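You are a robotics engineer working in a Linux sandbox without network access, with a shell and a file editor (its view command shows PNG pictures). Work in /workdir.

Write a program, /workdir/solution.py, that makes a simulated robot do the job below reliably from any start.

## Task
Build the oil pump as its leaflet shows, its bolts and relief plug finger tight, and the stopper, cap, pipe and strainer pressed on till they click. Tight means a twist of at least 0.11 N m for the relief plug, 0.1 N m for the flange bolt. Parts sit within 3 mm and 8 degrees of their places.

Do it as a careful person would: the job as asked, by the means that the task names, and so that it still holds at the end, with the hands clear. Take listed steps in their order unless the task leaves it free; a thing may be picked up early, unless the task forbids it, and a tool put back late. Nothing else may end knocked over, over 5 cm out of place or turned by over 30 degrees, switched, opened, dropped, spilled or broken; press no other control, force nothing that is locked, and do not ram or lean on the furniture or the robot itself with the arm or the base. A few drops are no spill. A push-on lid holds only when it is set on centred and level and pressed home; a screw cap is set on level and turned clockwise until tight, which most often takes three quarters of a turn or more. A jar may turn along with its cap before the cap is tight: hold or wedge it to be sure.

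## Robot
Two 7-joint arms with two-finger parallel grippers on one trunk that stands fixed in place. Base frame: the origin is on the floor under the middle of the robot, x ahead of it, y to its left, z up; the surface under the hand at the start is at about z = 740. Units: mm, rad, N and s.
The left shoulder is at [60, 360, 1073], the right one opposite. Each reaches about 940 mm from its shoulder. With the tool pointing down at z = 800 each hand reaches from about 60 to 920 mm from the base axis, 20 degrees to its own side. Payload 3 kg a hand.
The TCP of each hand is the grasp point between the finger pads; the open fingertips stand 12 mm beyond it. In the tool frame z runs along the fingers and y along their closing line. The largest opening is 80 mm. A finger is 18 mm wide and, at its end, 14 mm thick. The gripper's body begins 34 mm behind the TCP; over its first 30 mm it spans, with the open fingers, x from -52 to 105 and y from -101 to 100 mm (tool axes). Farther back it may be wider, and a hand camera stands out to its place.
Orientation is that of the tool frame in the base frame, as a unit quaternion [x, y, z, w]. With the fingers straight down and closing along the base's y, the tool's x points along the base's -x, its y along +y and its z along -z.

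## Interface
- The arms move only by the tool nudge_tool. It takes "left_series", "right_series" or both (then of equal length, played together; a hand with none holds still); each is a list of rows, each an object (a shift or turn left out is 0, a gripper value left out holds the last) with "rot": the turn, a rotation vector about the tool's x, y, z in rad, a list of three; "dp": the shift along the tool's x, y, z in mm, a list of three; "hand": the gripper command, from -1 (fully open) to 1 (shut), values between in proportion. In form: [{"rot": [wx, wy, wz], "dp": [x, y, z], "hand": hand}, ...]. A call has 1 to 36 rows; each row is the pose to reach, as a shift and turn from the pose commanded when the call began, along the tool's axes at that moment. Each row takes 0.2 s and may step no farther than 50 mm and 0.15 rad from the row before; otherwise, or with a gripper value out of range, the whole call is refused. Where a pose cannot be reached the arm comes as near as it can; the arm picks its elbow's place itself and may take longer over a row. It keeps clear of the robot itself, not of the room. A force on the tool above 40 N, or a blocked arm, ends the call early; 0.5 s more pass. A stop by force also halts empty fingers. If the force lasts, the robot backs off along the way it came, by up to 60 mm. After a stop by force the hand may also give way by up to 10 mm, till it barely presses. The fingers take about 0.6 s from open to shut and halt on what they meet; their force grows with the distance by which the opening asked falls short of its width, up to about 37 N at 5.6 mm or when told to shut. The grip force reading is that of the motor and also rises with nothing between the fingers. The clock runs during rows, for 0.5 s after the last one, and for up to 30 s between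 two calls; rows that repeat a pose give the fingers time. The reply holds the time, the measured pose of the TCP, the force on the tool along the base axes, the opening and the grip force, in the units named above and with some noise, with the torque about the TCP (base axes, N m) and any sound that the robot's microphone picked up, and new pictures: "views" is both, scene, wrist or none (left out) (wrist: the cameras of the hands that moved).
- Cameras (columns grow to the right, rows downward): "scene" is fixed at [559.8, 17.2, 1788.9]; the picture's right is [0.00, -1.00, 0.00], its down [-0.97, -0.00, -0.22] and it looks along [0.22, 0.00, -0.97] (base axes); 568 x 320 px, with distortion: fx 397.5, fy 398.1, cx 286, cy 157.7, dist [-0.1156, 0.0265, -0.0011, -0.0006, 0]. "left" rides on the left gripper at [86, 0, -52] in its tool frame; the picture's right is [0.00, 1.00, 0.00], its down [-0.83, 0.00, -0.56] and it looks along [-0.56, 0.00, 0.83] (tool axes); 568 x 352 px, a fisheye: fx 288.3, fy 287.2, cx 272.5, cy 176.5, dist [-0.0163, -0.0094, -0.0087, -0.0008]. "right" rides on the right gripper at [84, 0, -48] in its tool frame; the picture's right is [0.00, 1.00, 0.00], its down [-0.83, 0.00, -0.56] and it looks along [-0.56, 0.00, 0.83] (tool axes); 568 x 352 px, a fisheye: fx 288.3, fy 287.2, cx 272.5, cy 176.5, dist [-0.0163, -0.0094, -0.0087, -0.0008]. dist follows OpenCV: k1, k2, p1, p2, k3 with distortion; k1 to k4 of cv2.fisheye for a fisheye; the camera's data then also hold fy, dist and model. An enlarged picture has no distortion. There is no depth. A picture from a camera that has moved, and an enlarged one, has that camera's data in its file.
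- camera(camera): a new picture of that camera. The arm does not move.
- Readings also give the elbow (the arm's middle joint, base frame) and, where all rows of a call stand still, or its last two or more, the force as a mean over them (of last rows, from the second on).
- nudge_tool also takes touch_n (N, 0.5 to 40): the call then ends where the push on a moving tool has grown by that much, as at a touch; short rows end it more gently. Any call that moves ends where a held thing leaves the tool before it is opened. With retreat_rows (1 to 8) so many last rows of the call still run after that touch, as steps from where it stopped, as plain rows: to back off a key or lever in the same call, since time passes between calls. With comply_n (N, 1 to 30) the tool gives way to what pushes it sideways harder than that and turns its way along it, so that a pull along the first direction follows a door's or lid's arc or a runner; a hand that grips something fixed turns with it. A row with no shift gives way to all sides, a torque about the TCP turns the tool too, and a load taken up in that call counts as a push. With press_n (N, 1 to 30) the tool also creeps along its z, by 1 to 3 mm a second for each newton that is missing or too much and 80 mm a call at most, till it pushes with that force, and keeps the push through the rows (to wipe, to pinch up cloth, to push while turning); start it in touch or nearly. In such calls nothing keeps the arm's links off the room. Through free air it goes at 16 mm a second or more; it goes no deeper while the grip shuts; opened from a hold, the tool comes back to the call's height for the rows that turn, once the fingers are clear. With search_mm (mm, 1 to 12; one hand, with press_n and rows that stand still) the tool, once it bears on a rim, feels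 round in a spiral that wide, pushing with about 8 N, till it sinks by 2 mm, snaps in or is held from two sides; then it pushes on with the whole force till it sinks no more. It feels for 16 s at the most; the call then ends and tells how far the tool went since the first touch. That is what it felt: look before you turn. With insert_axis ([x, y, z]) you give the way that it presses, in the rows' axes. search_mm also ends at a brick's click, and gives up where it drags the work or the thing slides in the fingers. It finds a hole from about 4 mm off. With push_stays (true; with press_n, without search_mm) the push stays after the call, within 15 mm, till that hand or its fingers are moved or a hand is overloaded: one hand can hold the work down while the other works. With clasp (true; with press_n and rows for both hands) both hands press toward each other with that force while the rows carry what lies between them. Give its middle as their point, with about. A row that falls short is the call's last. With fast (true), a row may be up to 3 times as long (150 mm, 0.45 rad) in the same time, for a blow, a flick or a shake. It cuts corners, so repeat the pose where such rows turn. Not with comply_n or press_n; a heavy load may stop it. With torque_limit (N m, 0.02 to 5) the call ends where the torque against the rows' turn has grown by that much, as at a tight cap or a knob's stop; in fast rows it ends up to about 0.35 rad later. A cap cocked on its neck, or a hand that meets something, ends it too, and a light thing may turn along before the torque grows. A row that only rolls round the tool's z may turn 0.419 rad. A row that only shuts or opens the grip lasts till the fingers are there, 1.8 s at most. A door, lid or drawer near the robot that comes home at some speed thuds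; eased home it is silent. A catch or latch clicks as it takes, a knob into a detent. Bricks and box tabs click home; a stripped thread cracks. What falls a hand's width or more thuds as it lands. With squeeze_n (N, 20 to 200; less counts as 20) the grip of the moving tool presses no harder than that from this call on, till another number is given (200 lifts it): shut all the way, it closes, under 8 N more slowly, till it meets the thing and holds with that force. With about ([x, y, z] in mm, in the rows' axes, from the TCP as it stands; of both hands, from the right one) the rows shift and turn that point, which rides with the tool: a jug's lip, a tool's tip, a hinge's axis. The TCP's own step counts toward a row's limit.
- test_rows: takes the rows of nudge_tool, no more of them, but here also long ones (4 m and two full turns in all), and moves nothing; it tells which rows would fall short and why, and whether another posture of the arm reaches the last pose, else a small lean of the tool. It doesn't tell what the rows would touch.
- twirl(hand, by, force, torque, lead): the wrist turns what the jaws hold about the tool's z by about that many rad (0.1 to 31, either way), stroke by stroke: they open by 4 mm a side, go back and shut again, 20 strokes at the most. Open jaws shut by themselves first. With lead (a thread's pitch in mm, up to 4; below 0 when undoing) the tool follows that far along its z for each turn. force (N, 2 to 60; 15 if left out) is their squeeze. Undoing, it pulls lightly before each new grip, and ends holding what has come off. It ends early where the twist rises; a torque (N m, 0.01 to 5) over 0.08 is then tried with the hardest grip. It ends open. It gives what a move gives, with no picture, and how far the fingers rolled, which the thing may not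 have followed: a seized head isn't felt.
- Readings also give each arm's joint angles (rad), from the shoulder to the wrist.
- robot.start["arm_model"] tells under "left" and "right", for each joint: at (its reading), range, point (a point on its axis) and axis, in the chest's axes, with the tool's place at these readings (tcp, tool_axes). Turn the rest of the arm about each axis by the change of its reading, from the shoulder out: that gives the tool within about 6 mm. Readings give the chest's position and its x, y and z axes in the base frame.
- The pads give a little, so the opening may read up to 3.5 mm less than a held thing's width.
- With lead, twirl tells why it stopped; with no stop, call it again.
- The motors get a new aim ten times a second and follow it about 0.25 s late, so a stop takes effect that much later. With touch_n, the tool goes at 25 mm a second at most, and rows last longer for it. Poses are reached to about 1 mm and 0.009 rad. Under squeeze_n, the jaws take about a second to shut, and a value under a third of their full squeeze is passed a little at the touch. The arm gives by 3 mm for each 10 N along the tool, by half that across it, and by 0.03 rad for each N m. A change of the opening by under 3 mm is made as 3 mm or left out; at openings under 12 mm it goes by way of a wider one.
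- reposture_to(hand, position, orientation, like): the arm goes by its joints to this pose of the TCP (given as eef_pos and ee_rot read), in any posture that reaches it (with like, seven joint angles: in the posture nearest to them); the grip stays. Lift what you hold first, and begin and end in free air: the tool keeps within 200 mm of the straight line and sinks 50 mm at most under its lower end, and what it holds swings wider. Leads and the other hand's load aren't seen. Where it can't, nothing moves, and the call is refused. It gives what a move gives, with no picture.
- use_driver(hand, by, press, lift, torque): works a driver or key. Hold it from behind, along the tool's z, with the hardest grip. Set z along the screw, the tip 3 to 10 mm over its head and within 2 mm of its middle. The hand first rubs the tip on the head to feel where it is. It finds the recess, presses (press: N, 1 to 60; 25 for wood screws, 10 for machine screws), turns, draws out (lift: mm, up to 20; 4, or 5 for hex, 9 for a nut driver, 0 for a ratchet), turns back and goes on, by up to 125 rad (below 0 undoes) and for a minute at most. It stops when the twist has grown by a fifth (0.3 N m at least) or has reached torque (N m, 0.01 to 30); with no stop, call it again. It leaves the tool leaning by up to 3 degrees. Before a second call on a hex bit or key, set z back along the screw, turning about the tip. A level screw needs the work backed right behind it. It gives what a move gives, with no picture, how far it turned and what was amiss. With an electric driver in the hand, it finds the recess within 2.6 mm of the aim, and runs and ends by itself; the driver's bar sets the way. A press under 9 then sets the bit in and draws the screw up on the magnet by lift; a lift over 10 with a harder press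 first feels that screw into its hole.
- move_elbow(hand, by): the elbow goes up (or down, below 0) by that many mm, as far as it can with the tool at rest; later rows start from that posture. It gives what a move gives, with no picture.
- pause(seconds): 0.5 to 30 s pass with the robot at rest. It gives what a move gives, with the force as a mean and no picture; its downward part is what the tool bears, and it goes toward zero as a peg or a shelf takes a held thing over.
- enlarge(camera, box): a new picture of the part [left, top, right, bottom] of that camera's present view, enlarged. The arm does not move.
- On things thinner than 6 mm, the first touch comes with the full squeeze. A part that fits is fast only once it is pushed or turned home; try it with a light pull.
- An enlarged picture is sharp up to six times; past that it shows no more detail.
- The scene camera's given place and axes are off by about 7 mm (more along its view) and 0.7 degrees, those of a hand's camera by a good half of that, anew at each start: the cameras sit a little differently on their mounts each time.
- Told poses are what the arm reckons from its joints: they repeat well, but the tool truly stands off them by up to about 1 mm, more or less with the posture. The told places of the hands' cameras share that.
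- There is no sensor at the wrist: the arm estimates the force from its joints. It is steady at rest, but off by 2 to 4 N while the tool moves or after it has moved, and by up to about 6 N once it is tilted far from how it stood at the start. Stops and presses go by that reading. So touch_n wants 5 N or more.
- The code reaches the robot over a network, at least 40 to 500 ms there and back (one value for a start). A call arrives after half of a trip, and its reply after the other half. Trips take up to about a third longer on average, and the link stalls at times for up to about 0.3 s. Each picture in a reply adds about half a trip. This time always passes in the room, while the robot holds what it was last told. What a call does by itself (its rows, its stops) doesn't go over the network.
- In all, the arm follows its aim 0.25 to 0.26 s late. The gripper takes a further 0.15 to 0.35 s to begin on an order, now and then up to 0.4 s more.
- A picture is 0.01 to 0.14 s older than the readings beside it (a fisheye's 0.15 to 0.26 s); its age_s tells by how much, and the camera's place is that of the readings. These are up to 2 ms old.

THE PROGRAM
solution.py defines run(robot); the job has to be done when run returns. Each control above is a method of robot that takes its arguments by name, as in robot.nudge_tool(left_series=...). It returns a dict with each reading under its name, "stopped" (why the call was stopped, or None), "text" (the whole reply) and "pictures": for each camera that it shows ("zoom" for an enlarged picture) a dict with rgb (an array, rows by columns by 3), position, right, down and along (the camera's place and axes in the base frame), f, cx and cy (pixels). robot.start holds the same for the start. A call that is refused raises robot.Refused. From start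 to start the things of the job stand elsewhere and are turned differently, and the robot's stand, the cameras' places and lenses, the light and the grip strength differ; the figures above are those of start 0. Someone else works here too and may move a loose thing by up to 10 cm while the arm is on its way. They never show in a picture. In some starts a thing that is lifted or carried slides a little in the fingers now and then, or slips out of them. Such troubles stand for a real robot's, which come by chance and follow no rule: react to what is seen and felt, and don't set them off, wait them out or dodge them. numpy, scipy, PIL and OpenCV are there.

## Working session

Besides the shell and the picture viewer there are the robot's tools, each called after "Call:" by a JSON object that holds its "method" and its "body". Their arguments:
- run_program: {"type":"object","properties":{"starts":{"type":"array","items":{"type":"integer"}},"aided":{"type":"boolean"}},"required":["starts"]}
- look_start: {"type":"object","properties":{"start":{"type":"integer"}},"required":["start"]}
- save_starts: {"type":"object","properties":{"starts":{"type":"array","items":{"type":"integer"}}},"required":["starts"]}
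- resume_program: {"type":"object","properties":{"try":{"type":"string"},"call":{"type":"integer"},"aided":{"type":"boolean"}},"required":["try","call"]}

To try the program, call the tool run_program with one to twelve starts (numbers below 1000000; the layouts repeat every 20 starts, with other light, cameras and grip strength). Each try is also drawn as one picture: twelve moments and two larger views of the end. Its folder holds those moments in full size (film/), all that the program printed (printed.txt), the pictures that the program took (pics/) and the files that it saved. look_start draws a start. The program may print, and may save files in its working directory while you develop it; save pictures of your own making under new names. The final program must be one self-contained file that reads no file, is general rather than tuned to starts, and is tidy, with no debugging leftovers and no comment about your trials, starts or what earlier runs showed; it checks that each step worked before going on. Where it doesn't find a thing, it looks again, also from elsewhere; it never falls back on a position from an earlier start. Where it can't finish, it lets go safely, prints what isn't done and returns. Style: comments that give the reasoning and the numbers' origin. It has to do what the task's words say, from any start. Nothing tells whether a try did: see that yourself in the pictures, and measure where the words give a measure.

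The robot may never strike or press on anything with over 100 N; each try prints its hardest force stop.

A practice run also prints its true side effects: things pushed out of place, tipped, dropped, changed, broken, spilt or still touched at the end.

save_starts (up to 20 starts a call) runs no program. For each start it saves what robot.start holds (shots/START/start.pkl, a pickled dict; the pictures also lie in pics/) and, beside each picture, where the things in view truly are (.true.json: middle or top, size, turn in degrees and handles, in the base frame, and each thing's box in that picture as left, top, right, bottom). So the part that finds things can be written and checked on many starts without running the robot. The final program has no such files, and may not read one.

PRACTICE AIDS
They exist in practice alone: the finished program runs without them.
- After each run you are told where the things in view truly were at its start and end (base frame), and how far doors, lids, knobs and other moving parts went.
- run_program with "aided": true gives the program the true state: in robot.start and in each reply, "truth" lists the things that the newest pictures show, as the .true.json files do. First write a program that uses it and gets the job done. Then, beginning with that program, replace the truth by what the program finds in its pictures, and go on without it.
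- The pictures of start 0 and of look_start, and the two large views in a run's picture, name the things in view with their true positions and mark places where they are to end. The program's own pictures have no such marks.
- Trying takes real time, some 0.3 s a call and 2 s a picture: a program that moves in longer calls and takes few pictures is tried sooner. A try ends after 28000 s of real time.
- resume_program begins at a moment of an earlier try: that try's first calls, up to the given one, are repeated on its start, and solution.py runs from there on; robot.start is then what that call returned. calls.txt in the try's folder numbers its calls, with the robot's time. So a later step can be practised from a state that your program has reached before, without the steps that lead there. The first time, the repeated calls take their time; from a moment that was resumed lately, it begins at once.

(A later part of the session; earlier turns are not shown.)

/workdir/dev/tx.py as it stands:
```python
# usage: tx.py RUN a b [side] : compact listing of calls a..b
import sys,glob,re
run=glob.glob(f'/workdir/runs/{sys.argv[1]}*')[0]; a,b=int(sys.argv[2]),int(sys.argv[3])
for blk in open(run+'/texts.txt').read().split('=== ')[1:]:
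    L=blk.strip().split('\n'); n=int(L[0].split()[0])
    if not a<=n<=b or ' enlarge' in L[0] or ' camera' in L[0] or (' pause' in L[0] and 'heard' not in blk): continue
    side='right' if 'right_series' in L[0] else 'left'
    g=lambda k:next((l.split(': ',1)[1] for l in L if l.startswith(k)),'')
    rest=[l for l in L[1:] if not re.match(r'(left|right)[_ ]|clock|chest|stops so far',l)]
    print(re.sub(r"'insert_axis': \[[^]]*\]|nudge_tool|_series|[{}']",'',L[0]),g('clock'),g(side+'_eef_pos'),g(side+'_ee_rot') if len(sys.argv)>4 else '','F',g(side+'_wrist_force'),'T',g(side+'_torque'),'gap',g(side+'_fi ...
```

```bash
cd /workdir; python3 dev/pics.py 027_start112 3 0.8 339 344 348 351 354 366; sed -n '62,138p' runs/027_start112/out.txt | grep -v push
```

```text
[117 280s] dowel 1 plan 0 left -10.0 12 [0.  0.  5.6] 8.0 8 True [  0. -51.  15.] -60 12.0
[120 285s]   glance 0.97 [ 0.1 -0.1  0. ]
[123 287s]   glance 0.97 [ 1.2 -0.3  0. ]
[123 287s]   both 0.97 [-0.7  0.1  1.1] 0.0 T[ 0.2  0.5 -1.9] 0 -90.0
[124 288s]   lower 8 False [-0.1 -0.3 -0.4] [-0.6  1.5 -0.1] 17.0
[125 291s]   grip [-0.2 -0.1  0.1] 6.5 [-0.9  1.3  0.4]
[130 303s]   in hand 0.72 -0.15 6.5 T[ 0.4 -0.1 -1.3] 0 -141.0
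[131 307s]   lower 8 True [-0.2  0.   6.5] [1.1 1.1 0.6] 6.5
[132 311s]   lower 14 False [-0.2 -0.1  6.5] [-4.8  2.6  9.5] 6.2
[140 336s]   set in 13.69 [-0.1 -0.2] [-6.2  3.2  8.5] 6.2
[144 342s]   gauge dowel 1 0.78 0.86 14.68 0.0 0.0 T[-0.2 -0.2 -2.5] 3 -143.0
[144 343s]   press left -30 6 14.68
[165 385s]   pressed [-1.   0.4 -0.3] [-1.1  0.5  2.7] False
[168 389s]   gauge dowel 1 0.77 0.93 12.75 0.0 0.0 T[-0.2 -0.2 -1.5] 2 -143.0
[169 389s] state 3
[169 394s] dowel 2 plan 0 left -10.0 4 [0.  0.  4.6] 8.0 8 True [ 0. 51. 15.] -90 4.0
[173 399s]   glance 0.92 [ 0.7 -0.4  0. ]
[176 401s]   glance 0.96 [ 1.1 -0.3  0. ]
[176 401s]   both 0.95 [ 0.3 -0.2  0.6] 0.0 T[-0.7  0.8 -1.4] 0 -90.0
[177 402s]   lower 8 False [ 1.1  0.2 -0.6] [ 0.3 -0.3  0.5] 17.0
[179 403s]   grip [-0.2  0.4 -0.4] 6.8 [-0.4 -0.4  0. ]
[184 410s]   in hand 0.55 0.77 6.8 T[ 0.6  0.2 -0. ] 1 -170.0
[185 413s]   lower 8 True [ 0.5 -0.9  5.5] [-0.7  0.8  0.4] 6.5
[186 417s]   lower 14 False [0.2 0.2 3.1] [-0.5 -0.7  4.9] 6.5
[193 442s]   set in 12.4 [0.2 0.6] [0.1 0.2 4.1] 7.0
[197 449s]   gauge dowel 2 0.69 0.87 13.34 0.0 0.0 T[-0.1  0.8 -1.1] 1 -175.0
[197 450s]   press left -80 0 13.34
[219 505s]   pressed [-0.4  0.1  0. ] [-0.2  1.3  1.5] False
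[222 510s]   gauge dowel 2 0.37 0.86 11.56 0.0 0.0 T[-0.1  0.8 -0.4] 2 -175.0
[223 510s] state 4
```

View /workdir/m0.png

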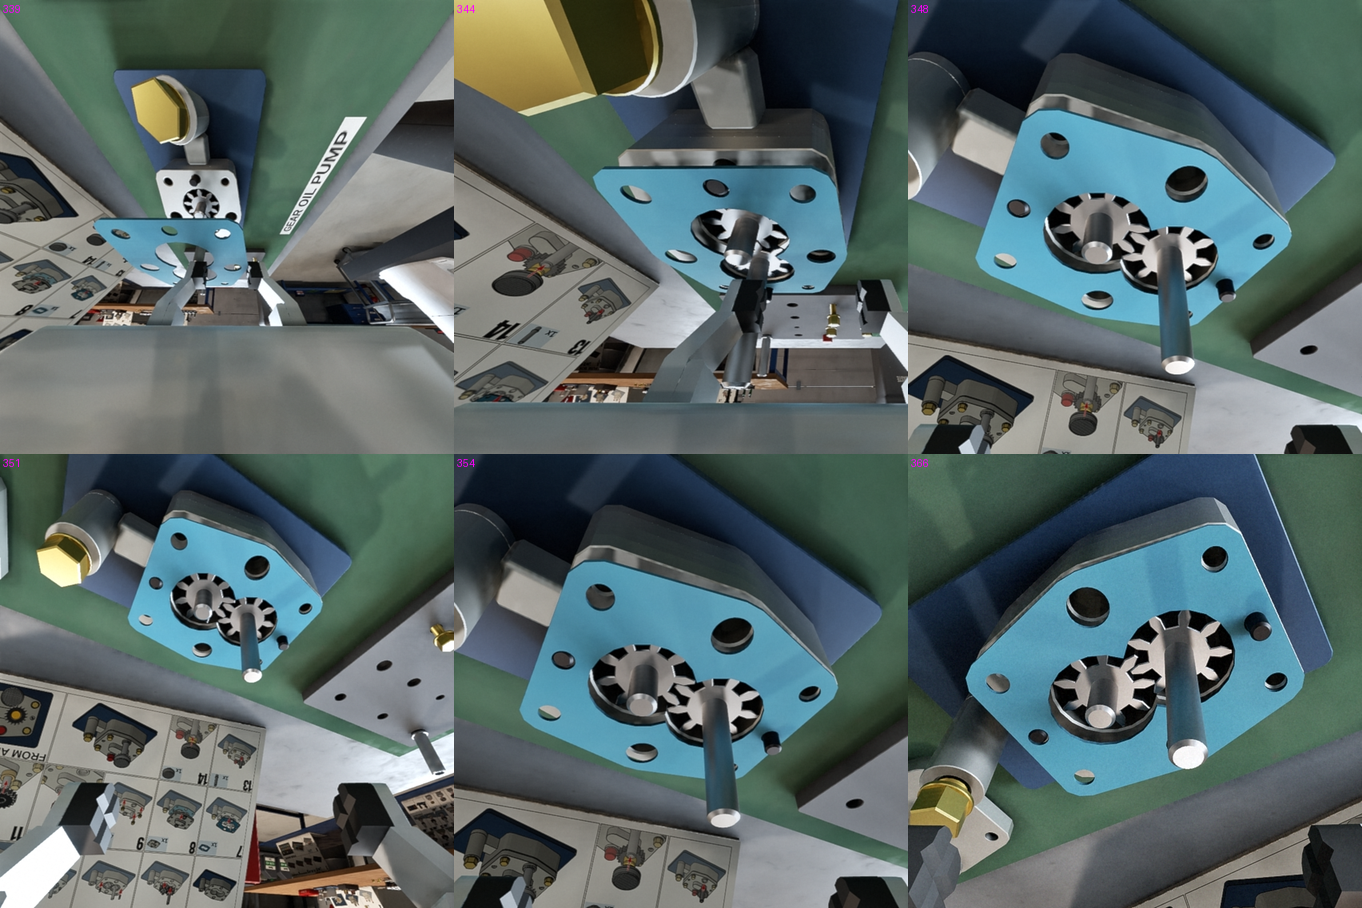

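```bash
cd /workdir; python3 dev/pics.py 027_start118 4 0.7 466 501 510 525 528 531 534 585; python3 dev/tx.py 027_start118 513 523 | cut -c1-330
```

```text
513  left: 4, press_n: 10, search_mm: 3,  1121.6 [780.8, 50.2, 834.7]  F [1.0, -1.9, 0.2] T [0.27, 0.06, 0.14] gap 59.3 the left tool went since the first touch: [0.4, 0.7, -6.0] stopped in row 4 (left hand): it sank and bears again, or is held from two sides; the commanded pose is now the measured one
514  left: 3 1123.0 [780.5, 49.8, 846.6]  F [0.2, -1.7, -2.2] T [0.2, 0.11, 0.04] gap 59.3 
515  left: 6 1125.1 [780.7, 47.9, 896.4]  F [0.6, -1.5, -2.9] T [0.26, 0.02, 0.09] gap 59.3 
516  left: 1 1126.1 [780.6, 47.9, 896.4]  F [0.6, -1.5, -2.9] T [0.23, 0.0, 0.09] gap 59.3 
517  left: 1 1127.1 [779.4, 47.8, 896.4]  F [1.2, -0.9, -2.4] T [0.14, -0.04, 0.12] gap 59.3 
518  left: 1 1128.2 [780.1, 48.5, 896.5]  F [1.3, -0.5, -1.9] T [0.09, 0.05, 0.03] gap 59.3 
519  left: 1 1129.2 [780.0, 47.2, 896.3]  F [1.4, -1.0, -2.1] T [0.22, 0.14, 0.11] gap 59.3 
520  left: 5, touch_n: 8 1131.0 [780.2, 48.0, 877.6]  F [0.8, -1.4, -2.9] T [0.33, 0.02, 0.0] gap 59.3 
521  left: 2 1132.6 [780.6, 47.5, 878.1]  F [0.6, -1.5, 0.0] T [0.26, 0.02, 0.03] gap 67.4 
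522  left: 3 1134.0 [780.2, 47.7, 906.1]  F [0.7, -1.2, 0.8] T [0.23, 0.09, 0.01] gap 67.4 
523  left: 8 1136.5 [766.8, 57.2, 953.7]  F [-0.3, -0.4, 1.4] T [0.09, -0.12, -0.02] gap 80.0 
```

View /workdir/m0.png

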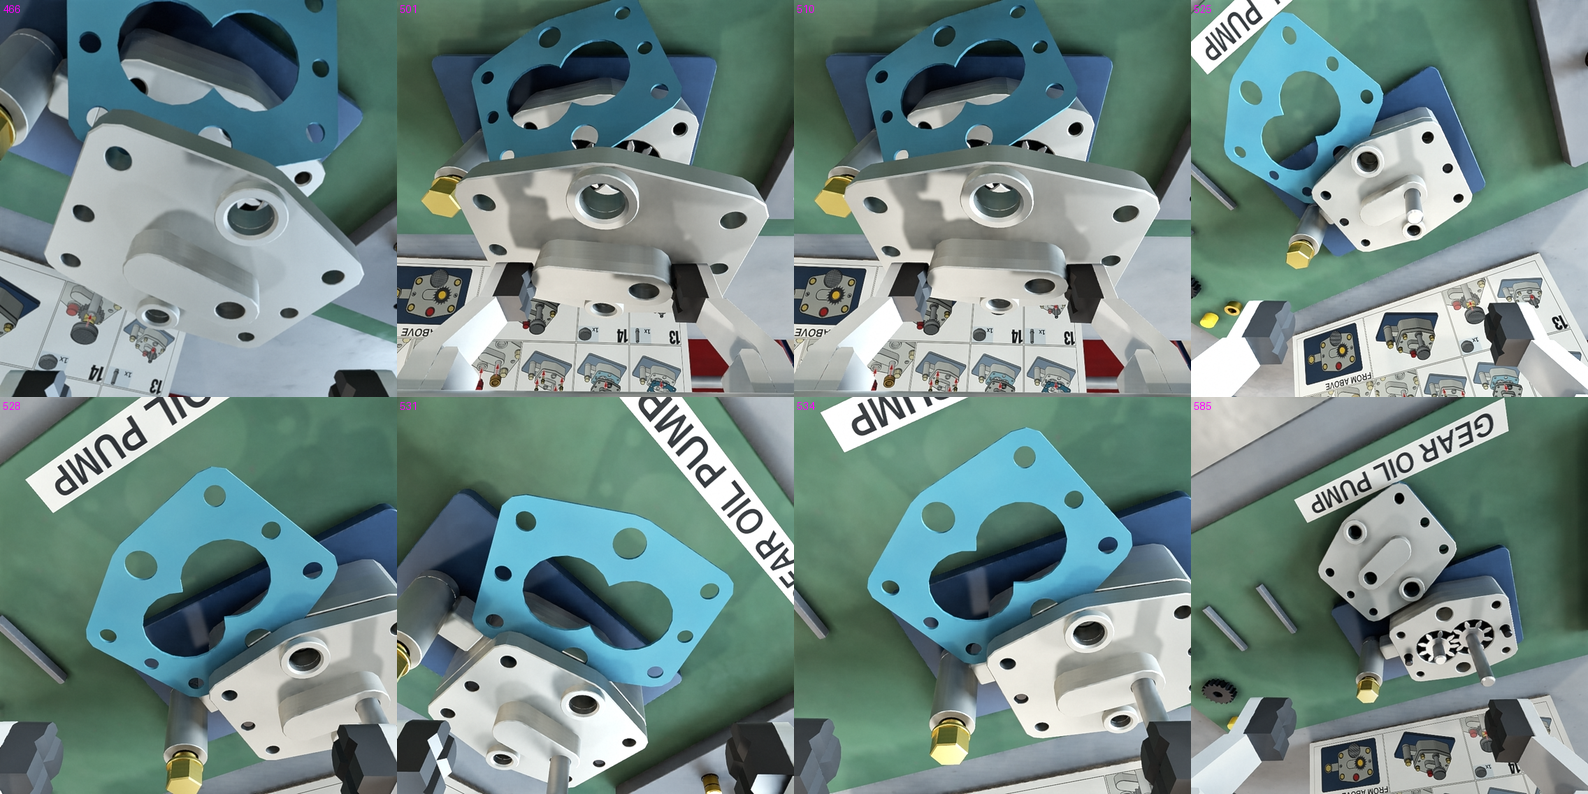

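```bash
cd /workdir; grep -v "push\|glance\|both\|in hand" runs/027_start115/out.txt | sed -n '36,175p' | cut -c1-175
```

```text
[77 192s] short gear plan 0 left -29.78 4 [ 0.   0.  -4.4] 17.0 12 True [  0. -18.  20.] -30.0 4.0
[84 200s]   lower 8 False [ 0.  -0.2 -0.5] [0.4 0.2 1.2] 21.1
[85 204s]   grip [-0.5  0.3  0. ] 11.4 [-0.4  0.6  0.3]
[87 211s] INJECT short gear 12 20 [13.  47.5 60.7]
[89 213s] LOST the short gear slipped out of the fingers [13.7 47.3 90.1]
[92 217s]   pump 0.8 [-0.4 -0.2  0. ] -0.06
[110 400s]   examined 0.74 [ 19.8 111.3  -6.2] 34.92 0.57 [ 20.2 111.5  -3.6] 32.31 90.44 True T[-0.2 -1.9 -1.1] 35 -90.0
[116 485s]   examined 0.45 [13.7 47.3 35.8] 0.0 0.28 [-7.6 34.  25.4] 133.5 -168.36 True T[  8.6  58.1 -69.7] 35 -90.0
[122 553s]   examined 0.44 [  2.8 -41.2  41.8] 38.65 0.15 [-11.6 -86.2  21.7] 90.0 -68.84 True T[ 39.2 158.4 -48.2] 35 -90.0
[130 629s]   examined 0.27 [ 12.8 -94.6  39.8] 32.97 0.16 [-25.  -89.9  17.5] 90.0 -119.83 True T[ 30.4 163.7 -44. ] 35 -90.0
[148 887s]   examined 0.2 [ 0.8 62.8 12. ] 95.99 0.18 [ 9.4 53.6 30.4] 58.27 23.39 True T[ 30.2  51.3 -43.3] 35 -90.0
[172 1143s]   examined 0.44 [-174.4  -48.5  -38. ] 90.64 0.33 [-151.9  -22.8  -16.1] 58.03 0.05 True T[192.5 120.9   3.3] 35 -90.0
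[193 1418s]   examined 0.44 [ -5.  -33.2  41.8] 32.83 0.13 [-25.  -50.1  26.1] 32.31 147.32 True T[ 31.7 153.8 -30.7] 35 -90.0
[199 1503s]   examined 0.24 [ 33.8  67.1 -43.7] 126.65 0.59 [ 20.1 111.4  -3.1] 32.31 89.51 True T[ 0.2 -1.8 -1.5] 35 -90.0
[199 1503s] short gear plan 0 left -90.49 12 [0.  0.  4.6] 9.0 12 True [  0. -18.  20.] -130.53 -20.31
[206 1519s]   lower 8 False [-0.3  0.4 -0.3] [ 2.  -0.3  1.5] 20.9
[207 1522s]   grip [ 0.2  0.3 -0.2] 11.2 [1.8 0.7 0.8]
[214 1534s]   lower 8 False [ 0.  -0.7  0.8] [0.  0.3 0. ] 11.4
[214 1534s]   set in 19.78 [ 0.  -0.7] [0.  0.3 0. ] 11.4
[218 1539s]   gauge short gear 0.48 0.72 20.34 -13.89 0.0 T[-0.2 -2.  -1. ] 0 -130.0
[219 1540s] state 1
[219 1541s] long gear plan 0 left 0.31 4 [ 0.   0.  -9.4] 22.0 12 True [ 0. 18. 60.] -26.11 4.0
[227 1549s]   lower 8 False [-0.4  0.2  0. ] [1.1 1.5 0.9] 21.2
[228 1551s]   grip [-0.4  0.4  0. ] 11.6 [1.  1.5 0.8]
[230 1556s] INJECT long gear 8 12 [  0.1  18.7 112.5]
[232 1557s] LOST the long gear slipped out of the fingers [  0.7  18.5 146.8]
[235 1560s]   pump 0.75 [-0.1  0.1  0. ] -0.09
[238 1564s]   gauge long gear 0.1 0.1 60.3 -0.0 0.0 T[ -8.8 -23.   -9. ] 77 -167.0
[256 1906s]   examined 0.47 [ 9.6  8.1 32.9] 63.64 0.29 [10.2  7.4 30.8] 59.45 -90.0 True T[-18.7 -51.9  -1.9] 77 -167.0
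[262 2001s]   examined 0.45 [ 0.7 18.5 55.8] 0.0 0.41 [-25.2 -45.8  13.5] 80.61 -111.27 True T[-0.2 -1.2 -0.5] 77 -167.0
[268 2135s]   examined 0.36 [  4.3 -63.9  78.7] 42.17 0.24 [ -17.  -110.8   34. ] 64.05 -89.71 True T[ 7.4 64.8 -8.4] 77 -167.0
[274 2280s]   examined 0.26 [-14.2  -5.3  40.9] 59.13 0.35 [-21.7 -46.6   4.3] 86.96 -109.36 True T[-2.6 -1.4  3.6] 77 -167.0
[298 2537s]   examined 0.39 [  4.9 -21.5  32.9] 66.63 0.35 [-25.1 -46.1  11.5] 82.35 -110.55 True T[ 0.1 -1.3  0.1] 77 -167.0
[304 2606s]   examined 0.36 [ -25.2 -105.5   46.9] 68.17 0.26 [ -12.3 -116.6   20.6] 75.7 -89.78 True T[ 2.6 67.4 -3.8] 77 -167.0
[322 2811s]   examined 0.47 [ 94.9 -48.5  35.7] 41.35 0.29 [ 99.4 -49.7  26.1] 51.65 -11.62 True T[-73.7  36.7   7.9] 77 -167.0
[328 2885s]   examined 0.41 [-45.  210.7   0.9] 78.19 0.25 [ -7.5  99.9 -15.2] 78.64 -90.0 True T[   0.2 -149.6   29.7] 77 -167.0
[334 2980s]   examined 0.36 [ 6.3 29.1 32.9] 58.07 0.24 [14.  23.3 17.5] 59.65 -11.63 True T[ 16.1 -36.   11.1] 77 -167.0
[340 3056s]   examined 0.2 [-25.7 -43.2  10. ] 88.56 0.56 [-26.4 -45.   18.3] 76.16 -112.75 True T[ 0.1 -0.9 -1.8] 77 -167.0
[361 3256s]   examined 0.5 [  54.9 -159.8   32.7] 30.31 0.27 [  40.6 -219.5  -30.5] 93.95 -90.01 True T[-51.7 168.3  32.9] 77 -167.0
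[369 3332s]   examined 0.44 [-30.8 109.6  10.9] 69.43 0.27 [-44.4  99.8  -3.6] 84.34 -90.25 True T[  36.9 -149.8   13.7] 77 -167.0
[375 3415s]   examined 0.43 [ 31.9 -29.4  46.9] 62.08 0.27 [ 33.4 -30.1  45.3] 60.62 -14.92 True T[ -4.1  14.9 -17.3] 77 -167.0
[381 3495s]   examined 0.42 [ 25.4 109.6  10.9] 69.45 0.24 [ 17.6  96.4 -30.1] 83.62 -89.94 True T[ -25.  -147.1   40.7] 77 -167.0
[406 3740s]   examined 0.45 [-95.   -3.7 -40. ] 87.73 0.29 [-124.4  -36.1  -16.2] 71.3 0.01 True T[158.3  33.1  36.4] 77 -167.0
[415 3825s]   examined 0.41 [ 2.7 11.5 32.9] 66.96 0.3 [ 8.4 11.9 19.9] 74.53 -11.72 True T[ 26.  -25.5  -2.2] 77 -167.0
[437 4028s]   examined 0.23 [  8.  -39.4  74.7] 28.41 0.49 [-26.3 -44.6  18.2] 76.31 -112.95 True T[-0.1 -1.2 -1.9] 77 -167.0
[457 4212s]   examined 0.33 [ 55.9 276.8 -12. ] 90.31 0.19 [ 68.7 276.5 -14. ] 90.0 -80.76 True T[ -66.6 -327.4   19.6] 77 -167.0
[463 4280s]   examined 0.22 [142.9 309.6  24.7] 43.62 0.27 [187.  288.4 -22. ] 50.79 0.13 False T[-157.1 -295.1   56.5] 77 -167.0
[481 4472s]   examined 0.44 [-27.4 154.9  38.7] 36.99 0.32 [-61.6 106.9   9.4] 75.2 -89.97 True T[  54.3 -155.5    7.8] 77 -167.0
[487 4543s]   examined 0.44 [-32.5 482.6 -49.1] 100.07 0.11 [-43.7 426.3  21.5] 5.37 -93.79 True T[  39.4 -435.1   29.7] 77 -167.0
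[493 4617s]   examined 0.43 [ 26.1 155.   38.7] 37.02 0.28 [  7.9  98.2 -19.9] 74.79 -89.93 True T[ -15.3 -147.4   37.5] 77 -167.0
[499 4692s]   examined 0.42 [159.7 324.1  14.9] 54.65 0.27 [172.6 319.7   0.1] 58.55 0.17 True T[-138.8 -326.1   29.3] 77 -167.0
[519 4857s]   examined 0.26 [-168.7 -352.1  -18. ] 89.62 0.27 [-128.4 -345.9   19.8] 32.31 -160.59 True T[ 92.3 334.   24.5] 77 -167.0
[537 5003s]   examined 0.41 [  14.8 -481.2  -49.1] 101.56 0.24 [  12.1 -482.6  -38.8] 94.71 -90.06 True T[-26.3 431.8  40.6] 77 -167.0
[543 5067s]   examined 0.41 [ -74.3 -481.3  -49.1] 101.63 0.24 [ -74.2 -483.2  -30.4] 94.94 -90.01 True T[ 60.  433.4  32. ] 77 -167.0
[549 5137s]   examined 0.41 [ -50.2 -481.3  -49.1] 101.64 0.26 [ -58.4 -361.2  -42.3] 85.32 89.96 True T[ 44.7 402.6  51.6] 77 -167.0
[555 5206s]   examined 0.41 [ 158.5 -324.6   12.9] 55.88 0.26 [ 173.5 -331.8   -9. ] 51.84 0.25 False T[-150.4  325.4   42.9] 77 -167.0
[555 5207s] long gear plan 0 left -112.75 0 [0.  0.  5.4] 6.56 43.23 False [-174.9  -65.6   -9.8] -172.75 0
[564 5234s]   lower 8 False [ 0.1 -0.3  0. ] [1.  0.8 0.4] 52.0
[565 5256s]   grip [ 4.1 -0.6  2.5] 23.0 [14.  -3.9  0.6]
[566 5262s] LOST the long gear slipped out of the fingers [-26.4 -42.3  32. ]
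[570 5273s]   pump 0.76 [-4.3  1.4  0. ] -0.16
[576 5284s]   PUMP MOVED 0.75 [-4.1  1.2  0. ] -0.07
[596 5472s]   examined 0.48 [-20.5  66.3  74.7] 42.23 0.2 [-27.3  51.2  87.2] 40.74 91.99 True T[ 16.5 -25.2 -47. ] 78 -171.0
[604 5541s]   examined 0.45 [-14.5 -15.8  46.9] 63.63 0.28 [-4.2 -3.7 22.7] 62.24 89.88 True T[-6.2 40.2  4.2] 78 -171.0
[610 5608s]   examined 0.45 [-26.4 -42.3  55.8] 0.0 0.25 [ -19.8 -111.4   31.3] 65.95 -89.74 True T[ 9.3 65.7 -7.1] 78 -171.0
[616 5680s]   examined 0.26 [-15.2 -11.1  87.8] 0.0 0.23 [  8.4 -35.1  39.3] 65.06 -37.0 True T[ 14.7   6.3 -14.5] 78 -171.0
[644 5913s]   examined 0.44 [ 1.8 14.5 32.9] 62.79 0.3 [ 9.3 13.3 21.1] 60.54 -11.71 True T[ 20.  -25.2   6.9] 78 -171.0
[650 5986s]   examined 0.42 [  4.8 -23.2  30.9] 58.96 0.43 [-26.5 -45.3  13.4] 80.68 -111.54 True T[-0.1 -0.7 -0.4] 78 -171.0
[675 6198s]   examined 0.48 [-91.1 -33.1 -40. ] 87.03 0.29 [-94.6 -26.1 -72.7] 105.07 0.03 False T[128.6  23.5  66.4] 78 -171.0
[681 6273s]   examined 0.46 [-91.2  -5.1 -40. ] 86.94 0.3 [-120.   -36.6  -17.3] 71.0 0.07 True T[152.9  34.3  37.7] 78 -171.0
[687 6341s]   examined 0.41 [-91.  -51.3 -40. ] 87.03 0.29 [-94.9 -45.2 -73. ] 105.36 0.02 False T[128.7  42.6  66.4] 78 -171.0
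[712 6526s]   examined 0.32 [-12.6 150.6  24.7] 32.78 0.28 [-19.  215.7 -20.7] 88.9 89.79 True T[  11.  -173.7   27.1] 78 -171.0
[718 6600s]   examined 0.24 [ 10.5 -41.8  77.7] 29.29 0.25 [  9.9 -36.6  36.8] 68.85 -36.49 True T[ 14.4   7.4 -14.7] 78 -171.0
[738 6803s]   examined 0.45 [ 55.7 -16.4  74.7] 40.88 0.28 [ 83.6 -30.2  50.1] 51.18 -11.7 True T[-58.8  18.3 -15.8] 78 -171.0
[744 6875s]   examined 0.43 [-48.  209.5   2.9] 78.17 0.25 [-32.1 214.6 -52.3] 101.33 89.95 True T[  24.  -173.4   48.9] 78 -171.0
[765 7074s]   examined 0.58 [  57.4 -173.    25.7] 30.38 0.26 [  40.5 -220.6  -37.1] 99.02 -89.91 True T[-52.2 170.9  35.4] 78 -171.0
[773 7154s]   examined 0.42 [-27.4 108.6  10.9] 69.4 0.28 [-39.2  98.6  -5.9] 83.81 -90.12 True T[  30.7 -147.8   16.4] 78 -171.0
[779 7230s]   examined 0.41 [ 29.3 108.7  10.9] 69.4 0.24 [ 21.6  95.3 -30.5] 83.69 -89.9 True T[ -30.  -145.1   41. ] 78 -171.0
[785 7306s]   examined 0.41 [ 30.9 -29.9  46.9] 61.92 0.4 [-29.6 -46.3  20.3] 76.17 -113.61 True T[ 1.7  1.6 -3.8] 78 -171.0
[805 7482s]   examined 0.35 [-159.2 -346.4  -33.1] 104.93 0.28 [-154.6 -345.7  -50.4] 104.02 -179.97 True T[ 96.6 342.7  44.8] 78 -171.0
[811 7558s]   examined 0.3 [ -97.8 -276.8  -33.1] 100.87 0.29 [-159.2 -345.7  -35.5] 90.0 -179.38 True T[ 99.8 342.3  41. ] 78 -171.0
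[830 7734s]   examined 0.42 [ -37.5 -482.6  -49.1] 101.38 0.27 [ -48.5 -362.2  -42. ] 85.16 90.05 True T[ 34.2 404.3  51.4] 78 -171.0
[836 7803s]   examined 0.41 [ -70.2 -482.7  -49.1] 101.45 0.24 [ -73.4 -483.4  -43. ] 95.04 -89.92 True T[ 58.9 434.5  44.5] 78 -171.0
[842 7882s]   examined 0.41 [ 163.9 -322.5   10.9] 55.11 0.27 [ 170.7 -316.7    2.9] 57.16 0.2 True T[-145.5  311.3   27.5] 78 -171.0
[848 7954s]   examined 0.41 [ 163.7 -300.4   10.9] 55.18 0.43 [ 180.4 -244.3  -12.5] 52.24 0.14 False T[-156.7  238.8   46. ] 78 -171.0
[868 8149s]   examined 0.38 [ 58.6 275.8 -12. ] 91.0 0.27 [153.6 318.2 -26. ] 70.47 0.05 True T[-117.  -323.4   46.9] 78 -171.0
[874 8214s]   examined 0.21 [169.7 237.8  20.9] 55.0 0.23 [154.2 243.5 -21.2] 112.05 97.19 True T[-167.4 -207.1    9.5] 78 -171.0
[880 8278s]   examined 0.21 [147.1 309.2  24.7] 43.35 0.27 [189.5 309.3 -21.7] 57.57 0.21 False T[-157.6 -314.9   51.8] 78 -171.0
[898 8458s]   examined 0.47 [-92.3 481.6 -49.1] 100.17 0.2 [-117.6  486.8  -34.2] 82.55 90.48 True T[ 111.9 -444.3   45.7] 78 -171.0
[904 8525s]   examined 0.43 [ 29.  153.7  38.7] 36.93 0.25 [ 30.3  96.3 -23.2] 74.76 -89.85 True T[ -38.6 -144.9   40.8] 78 -171.0
[910 8592s]   examined 0.42 [163.2 308.3  14.9] 53.72 0.27 [187.1 285.2 -18.2] 57.58 0.09 False T[-155.4 -290.7   48.3] 78 -171.0
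[916 8659s]   examined 0.41 [135.8 233.1  10.9] 59.23 0.26 [148.4 231.1  -7.3] 81.27 -0.1 True T[-110.6 -236.3   19.8] 78 -171.0
[916 8661s] long gear plan 0 left -111.54 0 [0.  0.  6.9] 5.15 43.26 False [-175.5  -66.7  -16. ] -171.54 0
[923 8680s]   lower 8 False [-0.1  0.3  0. ] [0.8 0.6 1.9] 52.7
[924 8684s]   grip [1.6 4.  1.3] 11.2 [2.9 6.6 2.2]
[931 8697s]   lower 8 False [-0.4  0.4  0.9] [ 2.3  0.3 -0.5] 11.2
[933 8704s] LOST the long gear had to be laid down for a better grip [-176.   -66.2  -15. ]
[937 8708s]   pump 0.79 [-2.9  1.5  0. ] 0.34
[943 8718s]   PUMP MOVED 0.78 [-2.7  1.3  0. ] 0.33
[963 8801s]   examined 0.63 [-176.3  -64.5  -49.1] 105.72 0.7 [-179.   -64.7  -44. ] 104.02 -172.04 True T[-0.2  0.4 -1.5] 104 65.0
[963 8801s] long gear plan 0 left -172.04 -50 [0.  0.  5.6] 9.0 12 True [ 0. 18. 60.] -56.22 54.02
[973 8822s]   lower 8 False [ 0.2 -0.1  0.1] [0.8 0.3 2.3] 21.1
[974 8825s]   grip [-0.  -0.1 -0.1] 11.6 [1.3 0.1 2.3]
[981 8838s]   lower 8 False [0.3 0.1 0.7] [ 1.5 -0.6  4.8] 11.6
[981 8838s]   set in 59.72 [0.3 0.1] [ 1.5 -0.6  4.8] 11.6
[985 8844s]   gauge long gear 0.65 0.61 59.3 0.42 0.0 T[ 0.1 -1.3  0. ] 0 -76.0
[986 8844s] state 2
[986 8845s] dowel 1 plan 0 left -10.26 4 [0.  0.  4.6] 8.0 8 True [  0. -51.  15.] -50 4.0
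[993 8850s]   lower 8 False [-0.2  0.4 -0.6] [1.1 0.4 2.4] 16.7
[994 8853s]   grip [-0.3  0.4 -0.5] 6.8 [1.3 0.3 2.5]
[1001 8864s]   lower 8 True [ 0.  -0.7  5.6] [1.4 1.1 2.6] 6.6
[1002 8868s]   lower 14 False [ 0.  -0.1  3.6] [ 0.2 -0.1  6. ] 6.6
[1010 8892s]   set in 12.85 [0.2 0.2] [ 0.1 -0.1  6.9] 7.0
[1014 8898s]   gauge dowel 1 0.89 0.92 13.81 0.0 0.0 T[-0.  -1.3 -0.8] 0 -135.0
[1014 8898s]   press left -30 6 13.81
[1036 8946s]   pressed [-0.2  0.1  0.2] [0.5 1.3 3.5] False
[1039 8951s]   gauge dowel 1 0.93 0.94 11.7 0.0 0.0 T[-0.  -1.3 -0.7] 2 -135.0
[1040 8951s] state 3
[1040 8952s] dowel 2 plan 0 left -10.26 4 [0.  0.  4.6] 8.0 8 True [ 0. 51. 15.] -90 4.0
[1047 8959s]   lower 8 False [-0.1 -0.2 -0.6] [1.3 1.9 1.1] 17.0
[1048 8961s]   grip [-0.  -0.1 -0.3] 6.8 [0.9 1.8 1.1]
[1053 8972s]   lower 8 True [0.5 0.4 6.1] [2.3 1.  1.3] 6.6
[1054 8976s]   lower 14 False [0.7 0.5 5.9] [-0.3  3.8 11.3] 6.6
[1060 8995s]   set in 13.11 [1.1 0.3] [-3.6  3.  10.4] 7.0
[1064 9000s]   gauge dowel 2 0.28 0.91 14.29 0.0 0.0 T[ 0.7 -1.3 -1.3] 2 -175.0
[1064 9000s]   press left -70 0 14.29
[1085 9049s]   pressed [-0.3  0.3 -0.2] [-0.7  1.4  3.7] False
[1088 9052s]   gauge dowel 2 0.7 0.86 12.58 0.0 0.0 T[ 0.7 -1.3 -2.5] 0 -175.0
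[1089 9053s] state 4
[1089 9054s] relief plug plan 0 left 0.09 15 [0.  0.  4.4] 9.5 19 True [  0.  -96.   40.5] -10 15.0
[1096 9063s]   lower 8 False [-0.2 -0.6 -0.5] [ 0.7 -0.1  1.6] 28.2
[1097 9066s]   grip [-0.2 -0.6 -0.5] 18.4 [0.9 0.1 1.2]
[1104 9081s]   lower 8 True [-0.3 -0.2  1. ] [ 2.4 -0.2  0.6] 18.4
[1104 9081s]   set in 40.46 [-0.3 -0.2] [ 2.4 -0.2  0.6] 18.4
[1109 9091s]   gauge relief plug 0.47 0.8 40.37 7.01 0.0 T[-0.7 -1.3 -0.8] 0 -147.0
[1110 9092s] state 7
[1110 9092s] gasket plan 0 right 89.99 12 [0.  0.  8.6] 5.0 38 True [0. 0. 7.] 90.0 12.0
[1119 9100s]   lower 8 False [-0.2  0.4  0.4] [-0.6 -0.2  0.6] 46.9
[1120 9105s]   grip [-0.3  0.4  0.2] 37.2 [-0.6 -0.6  0.5]
[1122 9111s] INJECT gasket 4 17 [ -88.4 -154.4   59.4]
```

```bash
cd /workdir; grep -v "push\|glance\|in hand" runs/027_start116/out.txt | grep -A60 "gasket plan" | head -70 | cut -c1-175; sed -n '1,400p' dev/src/c_vision.py | grep -n "^def \|^class " ; grep -n -A32 "^def fit" dev/src/c_vision.py; grep -n "TOWER" dev/src/b_shapes.py dev/src/e_calib.py dev/src/a_head.py; cat dev/mock.py
```

```text
[397 1984s] gasket plan 0 right 89.48 0 [0. 0. 7.] 5.0 38 False [ -86.7 -218.4  -39.5] 89.48 0
[405 1991s]   both 0.81 [0.5 0.8 0.7] 0.55 T[ 0.6 -0.7  0.6] 0 -90.0
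[406 1991s]   lower 8 False [ 0.3  0.  -0.4] [ 0.8 -1.   0.2] 47.0
[407 1994s]   grip [ 0.3 -0.1 -0.3] 37.2 [ 0.8 -1.   0.2]
[412 2004s] INJECT gasket 4 7 [-119.  -219.1  -33.4]
[414 2007s]   lower 8 True [ 0.3 -0.3 24.8] [-1.9 -1.6  0.2] 0.0
[416 2008s] LOST the gasket had to be laid down for a better grip [ -86.3 -218.7  -14.6]
[421 2013s]   pump 0.8 [0.3 0.1 0. ] 0.04
[441 2067s]   examined 0.84 [ -86.2 -220.2  -39.2] 0.2 0.91 [ -86.4 -219.4  -39.4] 0.0 116.69 True T[ 1.1 -1.2 -1.4] 0 -91.0
[441 2067s] gasket plan 0 right 89.11 15 [ 0.   0.  11.1] 2.85 38 True [0. 0. 7.] 90.0 15.0
[447 2075s]   both 0.87 [0.2 0.1 0.1] -0.07 T[ 0.7 -1.1  0.5] 0 -91.0
[448 2076s]   lower 8 False [0.5 0.1 0.7] [-1.  -0.2 -1. ] 47.1
[449 2084s]   grip [ 0.6 -0.4  2.9] 0.0 [-1.7 -0.3  4. ]
[450 2086s] LOST the gasket slipped out of the fingers [ -86.4 -219.6  -22.4]
[456 2093s]   pump 0.78 [0.2 0.2 0. ] 0.01
[476 2154s]   examined 0.84 [ -84.2 -218.5  -39.1] 0.19 0.79 [ -84.2 -217.8  -39.4] 0.0 -44.84 True T[ 0.8 -0.7 -1.4] 0 -90.0
[476 2154s] gasket plan 0 right 90.49 15 [ 0.   0.  11.1] 2.79 38 True [0. 0. 7.] 90.0 15.0
[482 2161s]   both 0.87 [0.3 0.2 0.3] -0.09 T[ 0.2 -0.8  0.4] 0 -90.0
[483 2162s]   lower 8 False [ 0.1 -0.6  0.1] [-0.3 -1.3  0.2] 47.0
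[484 2167s]   grip [ 0.1 -0.7  0.2] 37.1 [-0.2 -1.4  0.1]
[485 2170s] LOST the gasket slipped out of the fingers [ -83.3 -217.3  -27.4]
[490 2177s]   pump 0.78 [0.  0.2 0. ] 0.03
[510 2239s]   examined 0.82 [ -80.1 -215.8  -38.8] 0.08 0.93 [ -80.1 -214.9  -39.2] 0.0 -59.9 True T[ 0.8 -0.6 -1.6] 0 -87.0
[510 2240s] gasket plan 0 right 92.78 15 [ 0.   0.  10.9] 3.04 38 True [0. 0. 7.] 90.0 15.0
[516 2248s]   both 0.86 [0.3 0.1 0.1] -0.02 T[ 0.2 -0.6  0.4] 0 -87.0
[517 2248s]   lower 8 False [-0.4  0.5  0.1] [ 0.9 -0.  -0.3] 47.0
[518 2252s]   grip [ 0.1 -0.7  0.4] 37.2 [ 0.9 -0.6 -0.6]
[519 2256s] LOST the gasket slipped out of the fingers [ -80.1 -214.   -36.4]
[524 2266s]   pump 0.78 [0.1 0.2 0. ] 0.01
[544 2319s]   examined 0.83 [ -75.4 -214.6  -38.7] 0.1 0.93 [ -75.4 -213.4  -39.2] 0.0 111.2 True T[ 1.1 -1.1 -1.6] 0 -86.0
[544 2319s] gasket plan 0 right 94.06 15 [ 0.   0.  10.9] 2.99 38 True [0. 0. 7.] 90.0 15.0
[550 2326s]   both 0.88 [0.2 0.1 0.3] -0.07 T[ 0.6 -1.1  0.2] 0 -86.0
[551 2327s]   lower 8 False [0.8 0.3 0.2] [-0.8 -0.1 -0.4] 46.8
[553 2333s]   grip [ 0.1  0.  -0.3] 37.2 [-0.7  0.5 -1.4]
[560 2357s]   lower 8 False [-0.4  0.2 -0.5] [ 0.4 -1.  -0.5] 37.2
[560 2357s]   set in 5.58 [-0.4  0.2] [ 0.4 -1.  -0.5] 37.2
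[564 2363s]   gauge gasket 0.44 0.6 2.43 0.19 0.64 T[-0.6 -0.4 -1.2] 0 -90.0
[565 2364s] state 8
[565 2364s] cover plan 0 right 0.63 15 [0.  0.  2.9] 11.0 60 True [ 0.  0. 28.] -0.0 15.0
[572 2381s]   both 0.71 [ 1.1 -0.9  0.3] -0.66 T[ 0.5 -0.5  1.1] 0 -90.0
[573 2382s]   lower 8 False [ 0.5 -0.3  0.9] [ 0.3 -0.3 -0.6] 69.0
[574 2393s]   grip [ 0.2 -0.7  0.1] 59.4 [-0.4  0.  -1.2]
[578 2409s] INJECT cover 14 16 [-0.7  0.3 96.6]
[580 2412s] LOST the cover slipped out of the fingers [ -0.8   0.5 119.6]
[583 2415s]   pump 0.15 [-0.2 -0.9  2.2] -0.62
[586 2418s]   gauge cover 0.06 0.06 26.69 0.58 0.0 T[-0.6 -1.4 48.6] 9 -90.0
[606 2481s]   examined 0.65 [-0.1 -4.6 74.8] 9.61 0.75 [-0.1 -3.3 75.7] 9.45 -96.95 True T[-0.8 -0.2 -0.6] 9 -90.0
[606 2482s] cover plan 0 left 0.01 4 [0.  0.  1.6] 11.0 60 True [ 0.  0. 28.] -0.0 2.84
[612 2489s]   both 0.75 [ 0.1 -0.  -0.3] 0.01 T[-0.8 -0.2 -0.4] 9 -90.0
[613 2493s]   lower 8 False [ 0.5 -0.1  0. ] [-2.2  1.5  1.9] 69.0
[614 2508s]   grip [ 0.2 -0.6 -0.8] 60.0 [-1.7  0.7  1.6]
[619 2528s]   lower 8 True [-0.1 -1.  49.8] [ 1.8 -2.6 -1.7] 60.0
[620 2539s]   lower 14 True [ 0.2 -0.8 50. ] [ 1.8 -2.2 -2.3] 60.0
[621 2621s]   searched 74.54 [-2.1 -1.3] [ 2.1  1.4 -2.3] stopped in row 4 : it sank and bears again, or is held from two sides
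[621 2621s]   set in 74.54 [-2.1 -1.3] [ 2.1  1.4 -2.3] 59.6
[626 2653s]   lower 8 True [-0.1 -0.9 47.3] [-1.3  0.4 -1.3] 59.6
[627 2667s]   lower 14 True [ 0.1 -0.7 42.3] [-0.9  1.2 -3. ] 59.6
[628 2737s]   searched 36.34 [ 0.5 -1.2] [ 0.6  1.4 -2. ] stopped in row 4 : it sank and bears again, or is held from two sides
[628 2737s]   set in 36.34 [ 0.5 -1.2] [ 0.6  1.4 -2. ] 59.5
[629 2751s] LOST the cover won't go in None
[633 2771s]   lower 8 True [ 0.7  0.6 10.8] [-0.8  1.2 -5.1] 59.5
[634 2787s]   lower 14 True [ 0.1  0.3 10.4] [ 0.1  0.4 -3.8] 59.5
[639 2798s]   pump 0.2 [ 8.3 -0.3  2.2] 3.09
[642 2800s]   gauge cover 0.78 0.76 27.79 -0.16 0.0 T[-0.6 -0.4 -0.5] 0 -90.0
[643 2800s] state 9
[643 2800s] END
3:def ramp(value, low, high):
7:def colour_share(rgb, colour, least=0.18):
20:class View:
86:def lens(picture, local):
98:def visible(view, shape, pose, depth):
105:def scan(view, shape, poses, half, depth=np.inf, count=1):
145:def fit(views, shape, pose, free, depth=np.inf, reaches=(2.0, 1.2, 0.7, 0.4)):
166:def best(scored):
171:def cheapest(options):
176:def support(views, shape, pose, depth=np.inf):
188:def tint(view, shape, pose, depth=np.inf):
145:def fit(views, shape, pose, free, depth=np.inf, reaches=(2.0, 1.2, 0.7, 0.4)):
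146-    """Moves the shape onto the edges of the pictures.  free lists the coordinates that may
147-    change (0 to 2 shifts, 3 to 5 turns); reaches are the search widths in mm.
148-    Gives the share of the shape's edges that the pictures bear out, and the pose."""
149-    basis = np.diag([1, 1, 1, *[1 / shape.radius] * 3])[list(free)]
150-    for reach in reaches:
151-        pairs = []
152-        for view in views:
153-            e = visible(view, shape, pose, depth)
154-            seen, across, found = view.seek_edges(e, max(1.5, reach * view.per_mm(pose.at)))
155-            pairs.append((view, pose.local(e[found, :3]), seen[found], across[found]))
156-
157-        def misses(x):
158-            now = pose.moved(x @ basis)
159-            return np.concatenate([((v.pixels(now.of(p)) - seen) * across).sum(1) / v.per_mm(pose.at)
160-                                   for v, p, seen, across in pairs] + [0.05 * x])
161-        pose = pose.moved(least_squares(misses, np.zeros(len(basis)), loss="cauchy", f_scale=reach / 3,
162-                                        max_nfev=12).x @ basis)
163-    return support(views, shape, pose, depth), pose
164-
165-
166-def best(scored):
167-    """The entry with the highest first member."""
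168-    return max(scored, key=lambda entry: entry[0])
169-
170-
171-def cheapest(options):
172-    """The entry with the lowest first member."""
173-    return min(options, key=lambda entry: entry[0])
174-
175-
176-def support(views, shape, pose, depth=np.inf):
177-    """Share of the edges that lie within 0.3 mm (0.7 pixels at least) of one in the pictures."""
dev/src/b_shapes.py:138:OUTLET, INLET, TOWER = (38, 0), (-38, 0), (0, -96)
dev/src/b_shapes.py:140:MAT, RAILS, BASE, TRAY, TOWER_TOP = -50, -42, -40, -36, 20.5    # levels in the pump's frame
dev/src/b_shapes.py:152:TOWER_SHAPE = Turned([(13.4, 0), (14, -0.6), (14, -14)], "pale", bore=(8.4, 7.2))
dev/src/e_calib.py:58:    arm.rebase(max(ends, key=lambda end: support([view], TOWER_SHAPE, Pose(end.of((*TOWER, TOWER_TOP))))))
"""kinematic mock: catches python errors and hand/relief collisions"""
import sys; sys.path.insert(0,'/workdir/dev')
import sol
from sol import *
import pickle
START=pickle.load(open('/workdir/shots/0/start.pkl','rb'))
PUMP=Pose(vec(780,50,802))
class Mock:
    class Refused(Exception): pass
    def __init__(s):
        s.start=START; s.st={}; s.job=None; s.n=0; s.t=0; s.hits=[]; s.active=None; s.minspare=1e9
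        for side in('left','right'):
            s.st[side]=dict(p=np.array(START[side+'_eef_pos'],float),R=Rotation.from_quat(START[side+'_ee_rot']).as_matrix(),gap=80.,yaw=0.)
    def reply(s,stopped=None):
        r=dict(stopped=stopped,text='chest axes\n',pictures={})
        for a in s.job.arms:
            d=s.st[a.side]; b=a.bearing(PUMP.local(d['p']))
            r.update({a.side+'_eef_pos':d['p'],a.side+'_ee_rot':Rotation.from_matrix(d['R']).as_quat(),a.side+'_finger_gap':d['gap'],a.side+'_wrist_force':[0,0,0],a.side+'_torque':[0,0,0],
              a.side+'_joint angles':[0]*6+[np.radians(a.outward*(d['yaw']-b))]})
        return r
    def pause(s,seconds): s.t+=seconds; return s.reply()
    def nudge_tool(s,**k):
        side='left' if 'left_series' in k else 'right'; rows=k[side+'_series']; d=s.st[side]; s.n+=1; s.t+=0.2*len(rows)+0.6
        assert 1<=len(rows)<=36,len(rows)
        p0,R0=d['p'].copy(),d['R'].copy(); arm=s.job.arms[side=='right']
        rel=s.job.relief(without=s.active)
        for row in rows:
            p=p0+R0@row.get('dp',[0,0,0]); R=R0@Rotation.from_rotvec(row.get('rot',[0,0,0])).as_matrix()
            rv=Rotation.from_matrix(d['R'].T@R).as_rotvec()
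            assert np.linalg.norm(p-d['p'])<=50,(np.linalg.norm(p-d['p']))
            assert np.linalg.norm(rv)<=(0.419 if np.hypot(*rv[:2])<1e-6 else 0.15),rv
            d['yaw']+=wrap(np.degrees(np.arctan2(-R[0,1],R[1,1]))-d['yaw']); d['p'],d['R']=p,R
            if 'hand' in row:
                d['gap']=max((1-row['hand'])*40, s.width() )
            tool=Pose(p,R).seen_from(PUMP)
            rise=rel.rise(tool.of(hand_points(int(round(d['gap'])))),0)
            if rise>0.3: s.hits.append((s.n,'hand',round(float(rise),1),tool.at.round(),round(d['yaw'])))
            q7=arm.outward*(d['yaw']-arm.bearing(tool.at))
            if not -209<q7<119: s.hits.append((s.n,'q7',q7))
            v=tool.at-arm.wrist_back*tool.axes[:,2]-arm.shoulder; al=tool.axes[:,2]
            sp=arm.stretch-np.hypot(np.linalg.norm(np.cross(v,al))-arm.wrist_aside,v@al)
            if sp<3: s.hits.append((s.n,'reach',round(sp,1),tool.at.round(),round(d['yaw'])))
        return s.reply('torque' if 'torque_limit' in k else None)
    def width(s): return s.w
def make():
    r=Mock(); r.w=0; job=Job(r); r.job=job
    for a in job.arms: a.rebase(PUMP)
    H=[(835,318),(835,240),(775,344),(720,344),(775,240),(775,292),(775,395),(695,-168),(835,-168),(720,240),(720,292),(668,240),(668,292),(720,395),(850,-272),(780,-295),(850,-326),(835,395),(690,-295)]
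    for p,h in zip(job.parts,H): p.home=p.pose=Pose(vec(h[0]-780,h[1]-50,p.floor+p.height))
    job.fixtures.append(block((-145,88),(157,378),TRAY))
    job.fixtures+=[job.parts[7].pose.of(block((-34,34),(y-3,y+3),-2)) for y in (-38,38)]
    return r,job
sol.fit=lambda views,shape,pose,*a,**k:(0.9,pose)
sol.best=lambda g:(lambda l:l[len(l)//2] if len(l)==3 else l[0])(list(g))
sol.Arm.zoom=lambda self,*a:None
sol.Job.gauge=lambda self,part,view:Pose(vec(*part.seat))
_take=sol.Job.take
def take(self,part,grip): grip.arm.robot.w=grip.pinch.width; grip.arm.robot.active=part; _take(self,part,grip)
sol.Job.take=take
_press=sol.Job.press_home
def press(self,part): self.arms[0].robot.w=0; _press(self,part)
sol.Job.press_home=press
def push(self,force,down_to): self.clicked=True; self.shift(UP*(down_to+4-self.at[2]))
sol.Arm.push=push
def snug(self,arm): arm.roll(arm.yaw-12); return True
sol.Job.snug=snug
class V:
    def pixels(s,p): return p
    def sample(s,p): return np.zeros(p.shape)
sol.Arm.zoom=lambda self,*a:V()
sol.colour_share=lambda p,c,*a:np.ones(1)*(p.shape[1]<40)
if __name__=='__main__':
    keep=('plan','press','tighten')
    sol.DEBUG=lambda *a:print(*[round(float(x),1) if isinstance(x,float) else x for x in a]) if any(isinstance(x,str) and x.strip() in keep for x in a[:2]) else None
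    r,job=make()
    for p in job.parts:
        job.mount(p); print('   ->',r.n,round(r.t),r.hits); r.hits=[]
    job.clear_hands(); print(r.hits)
```

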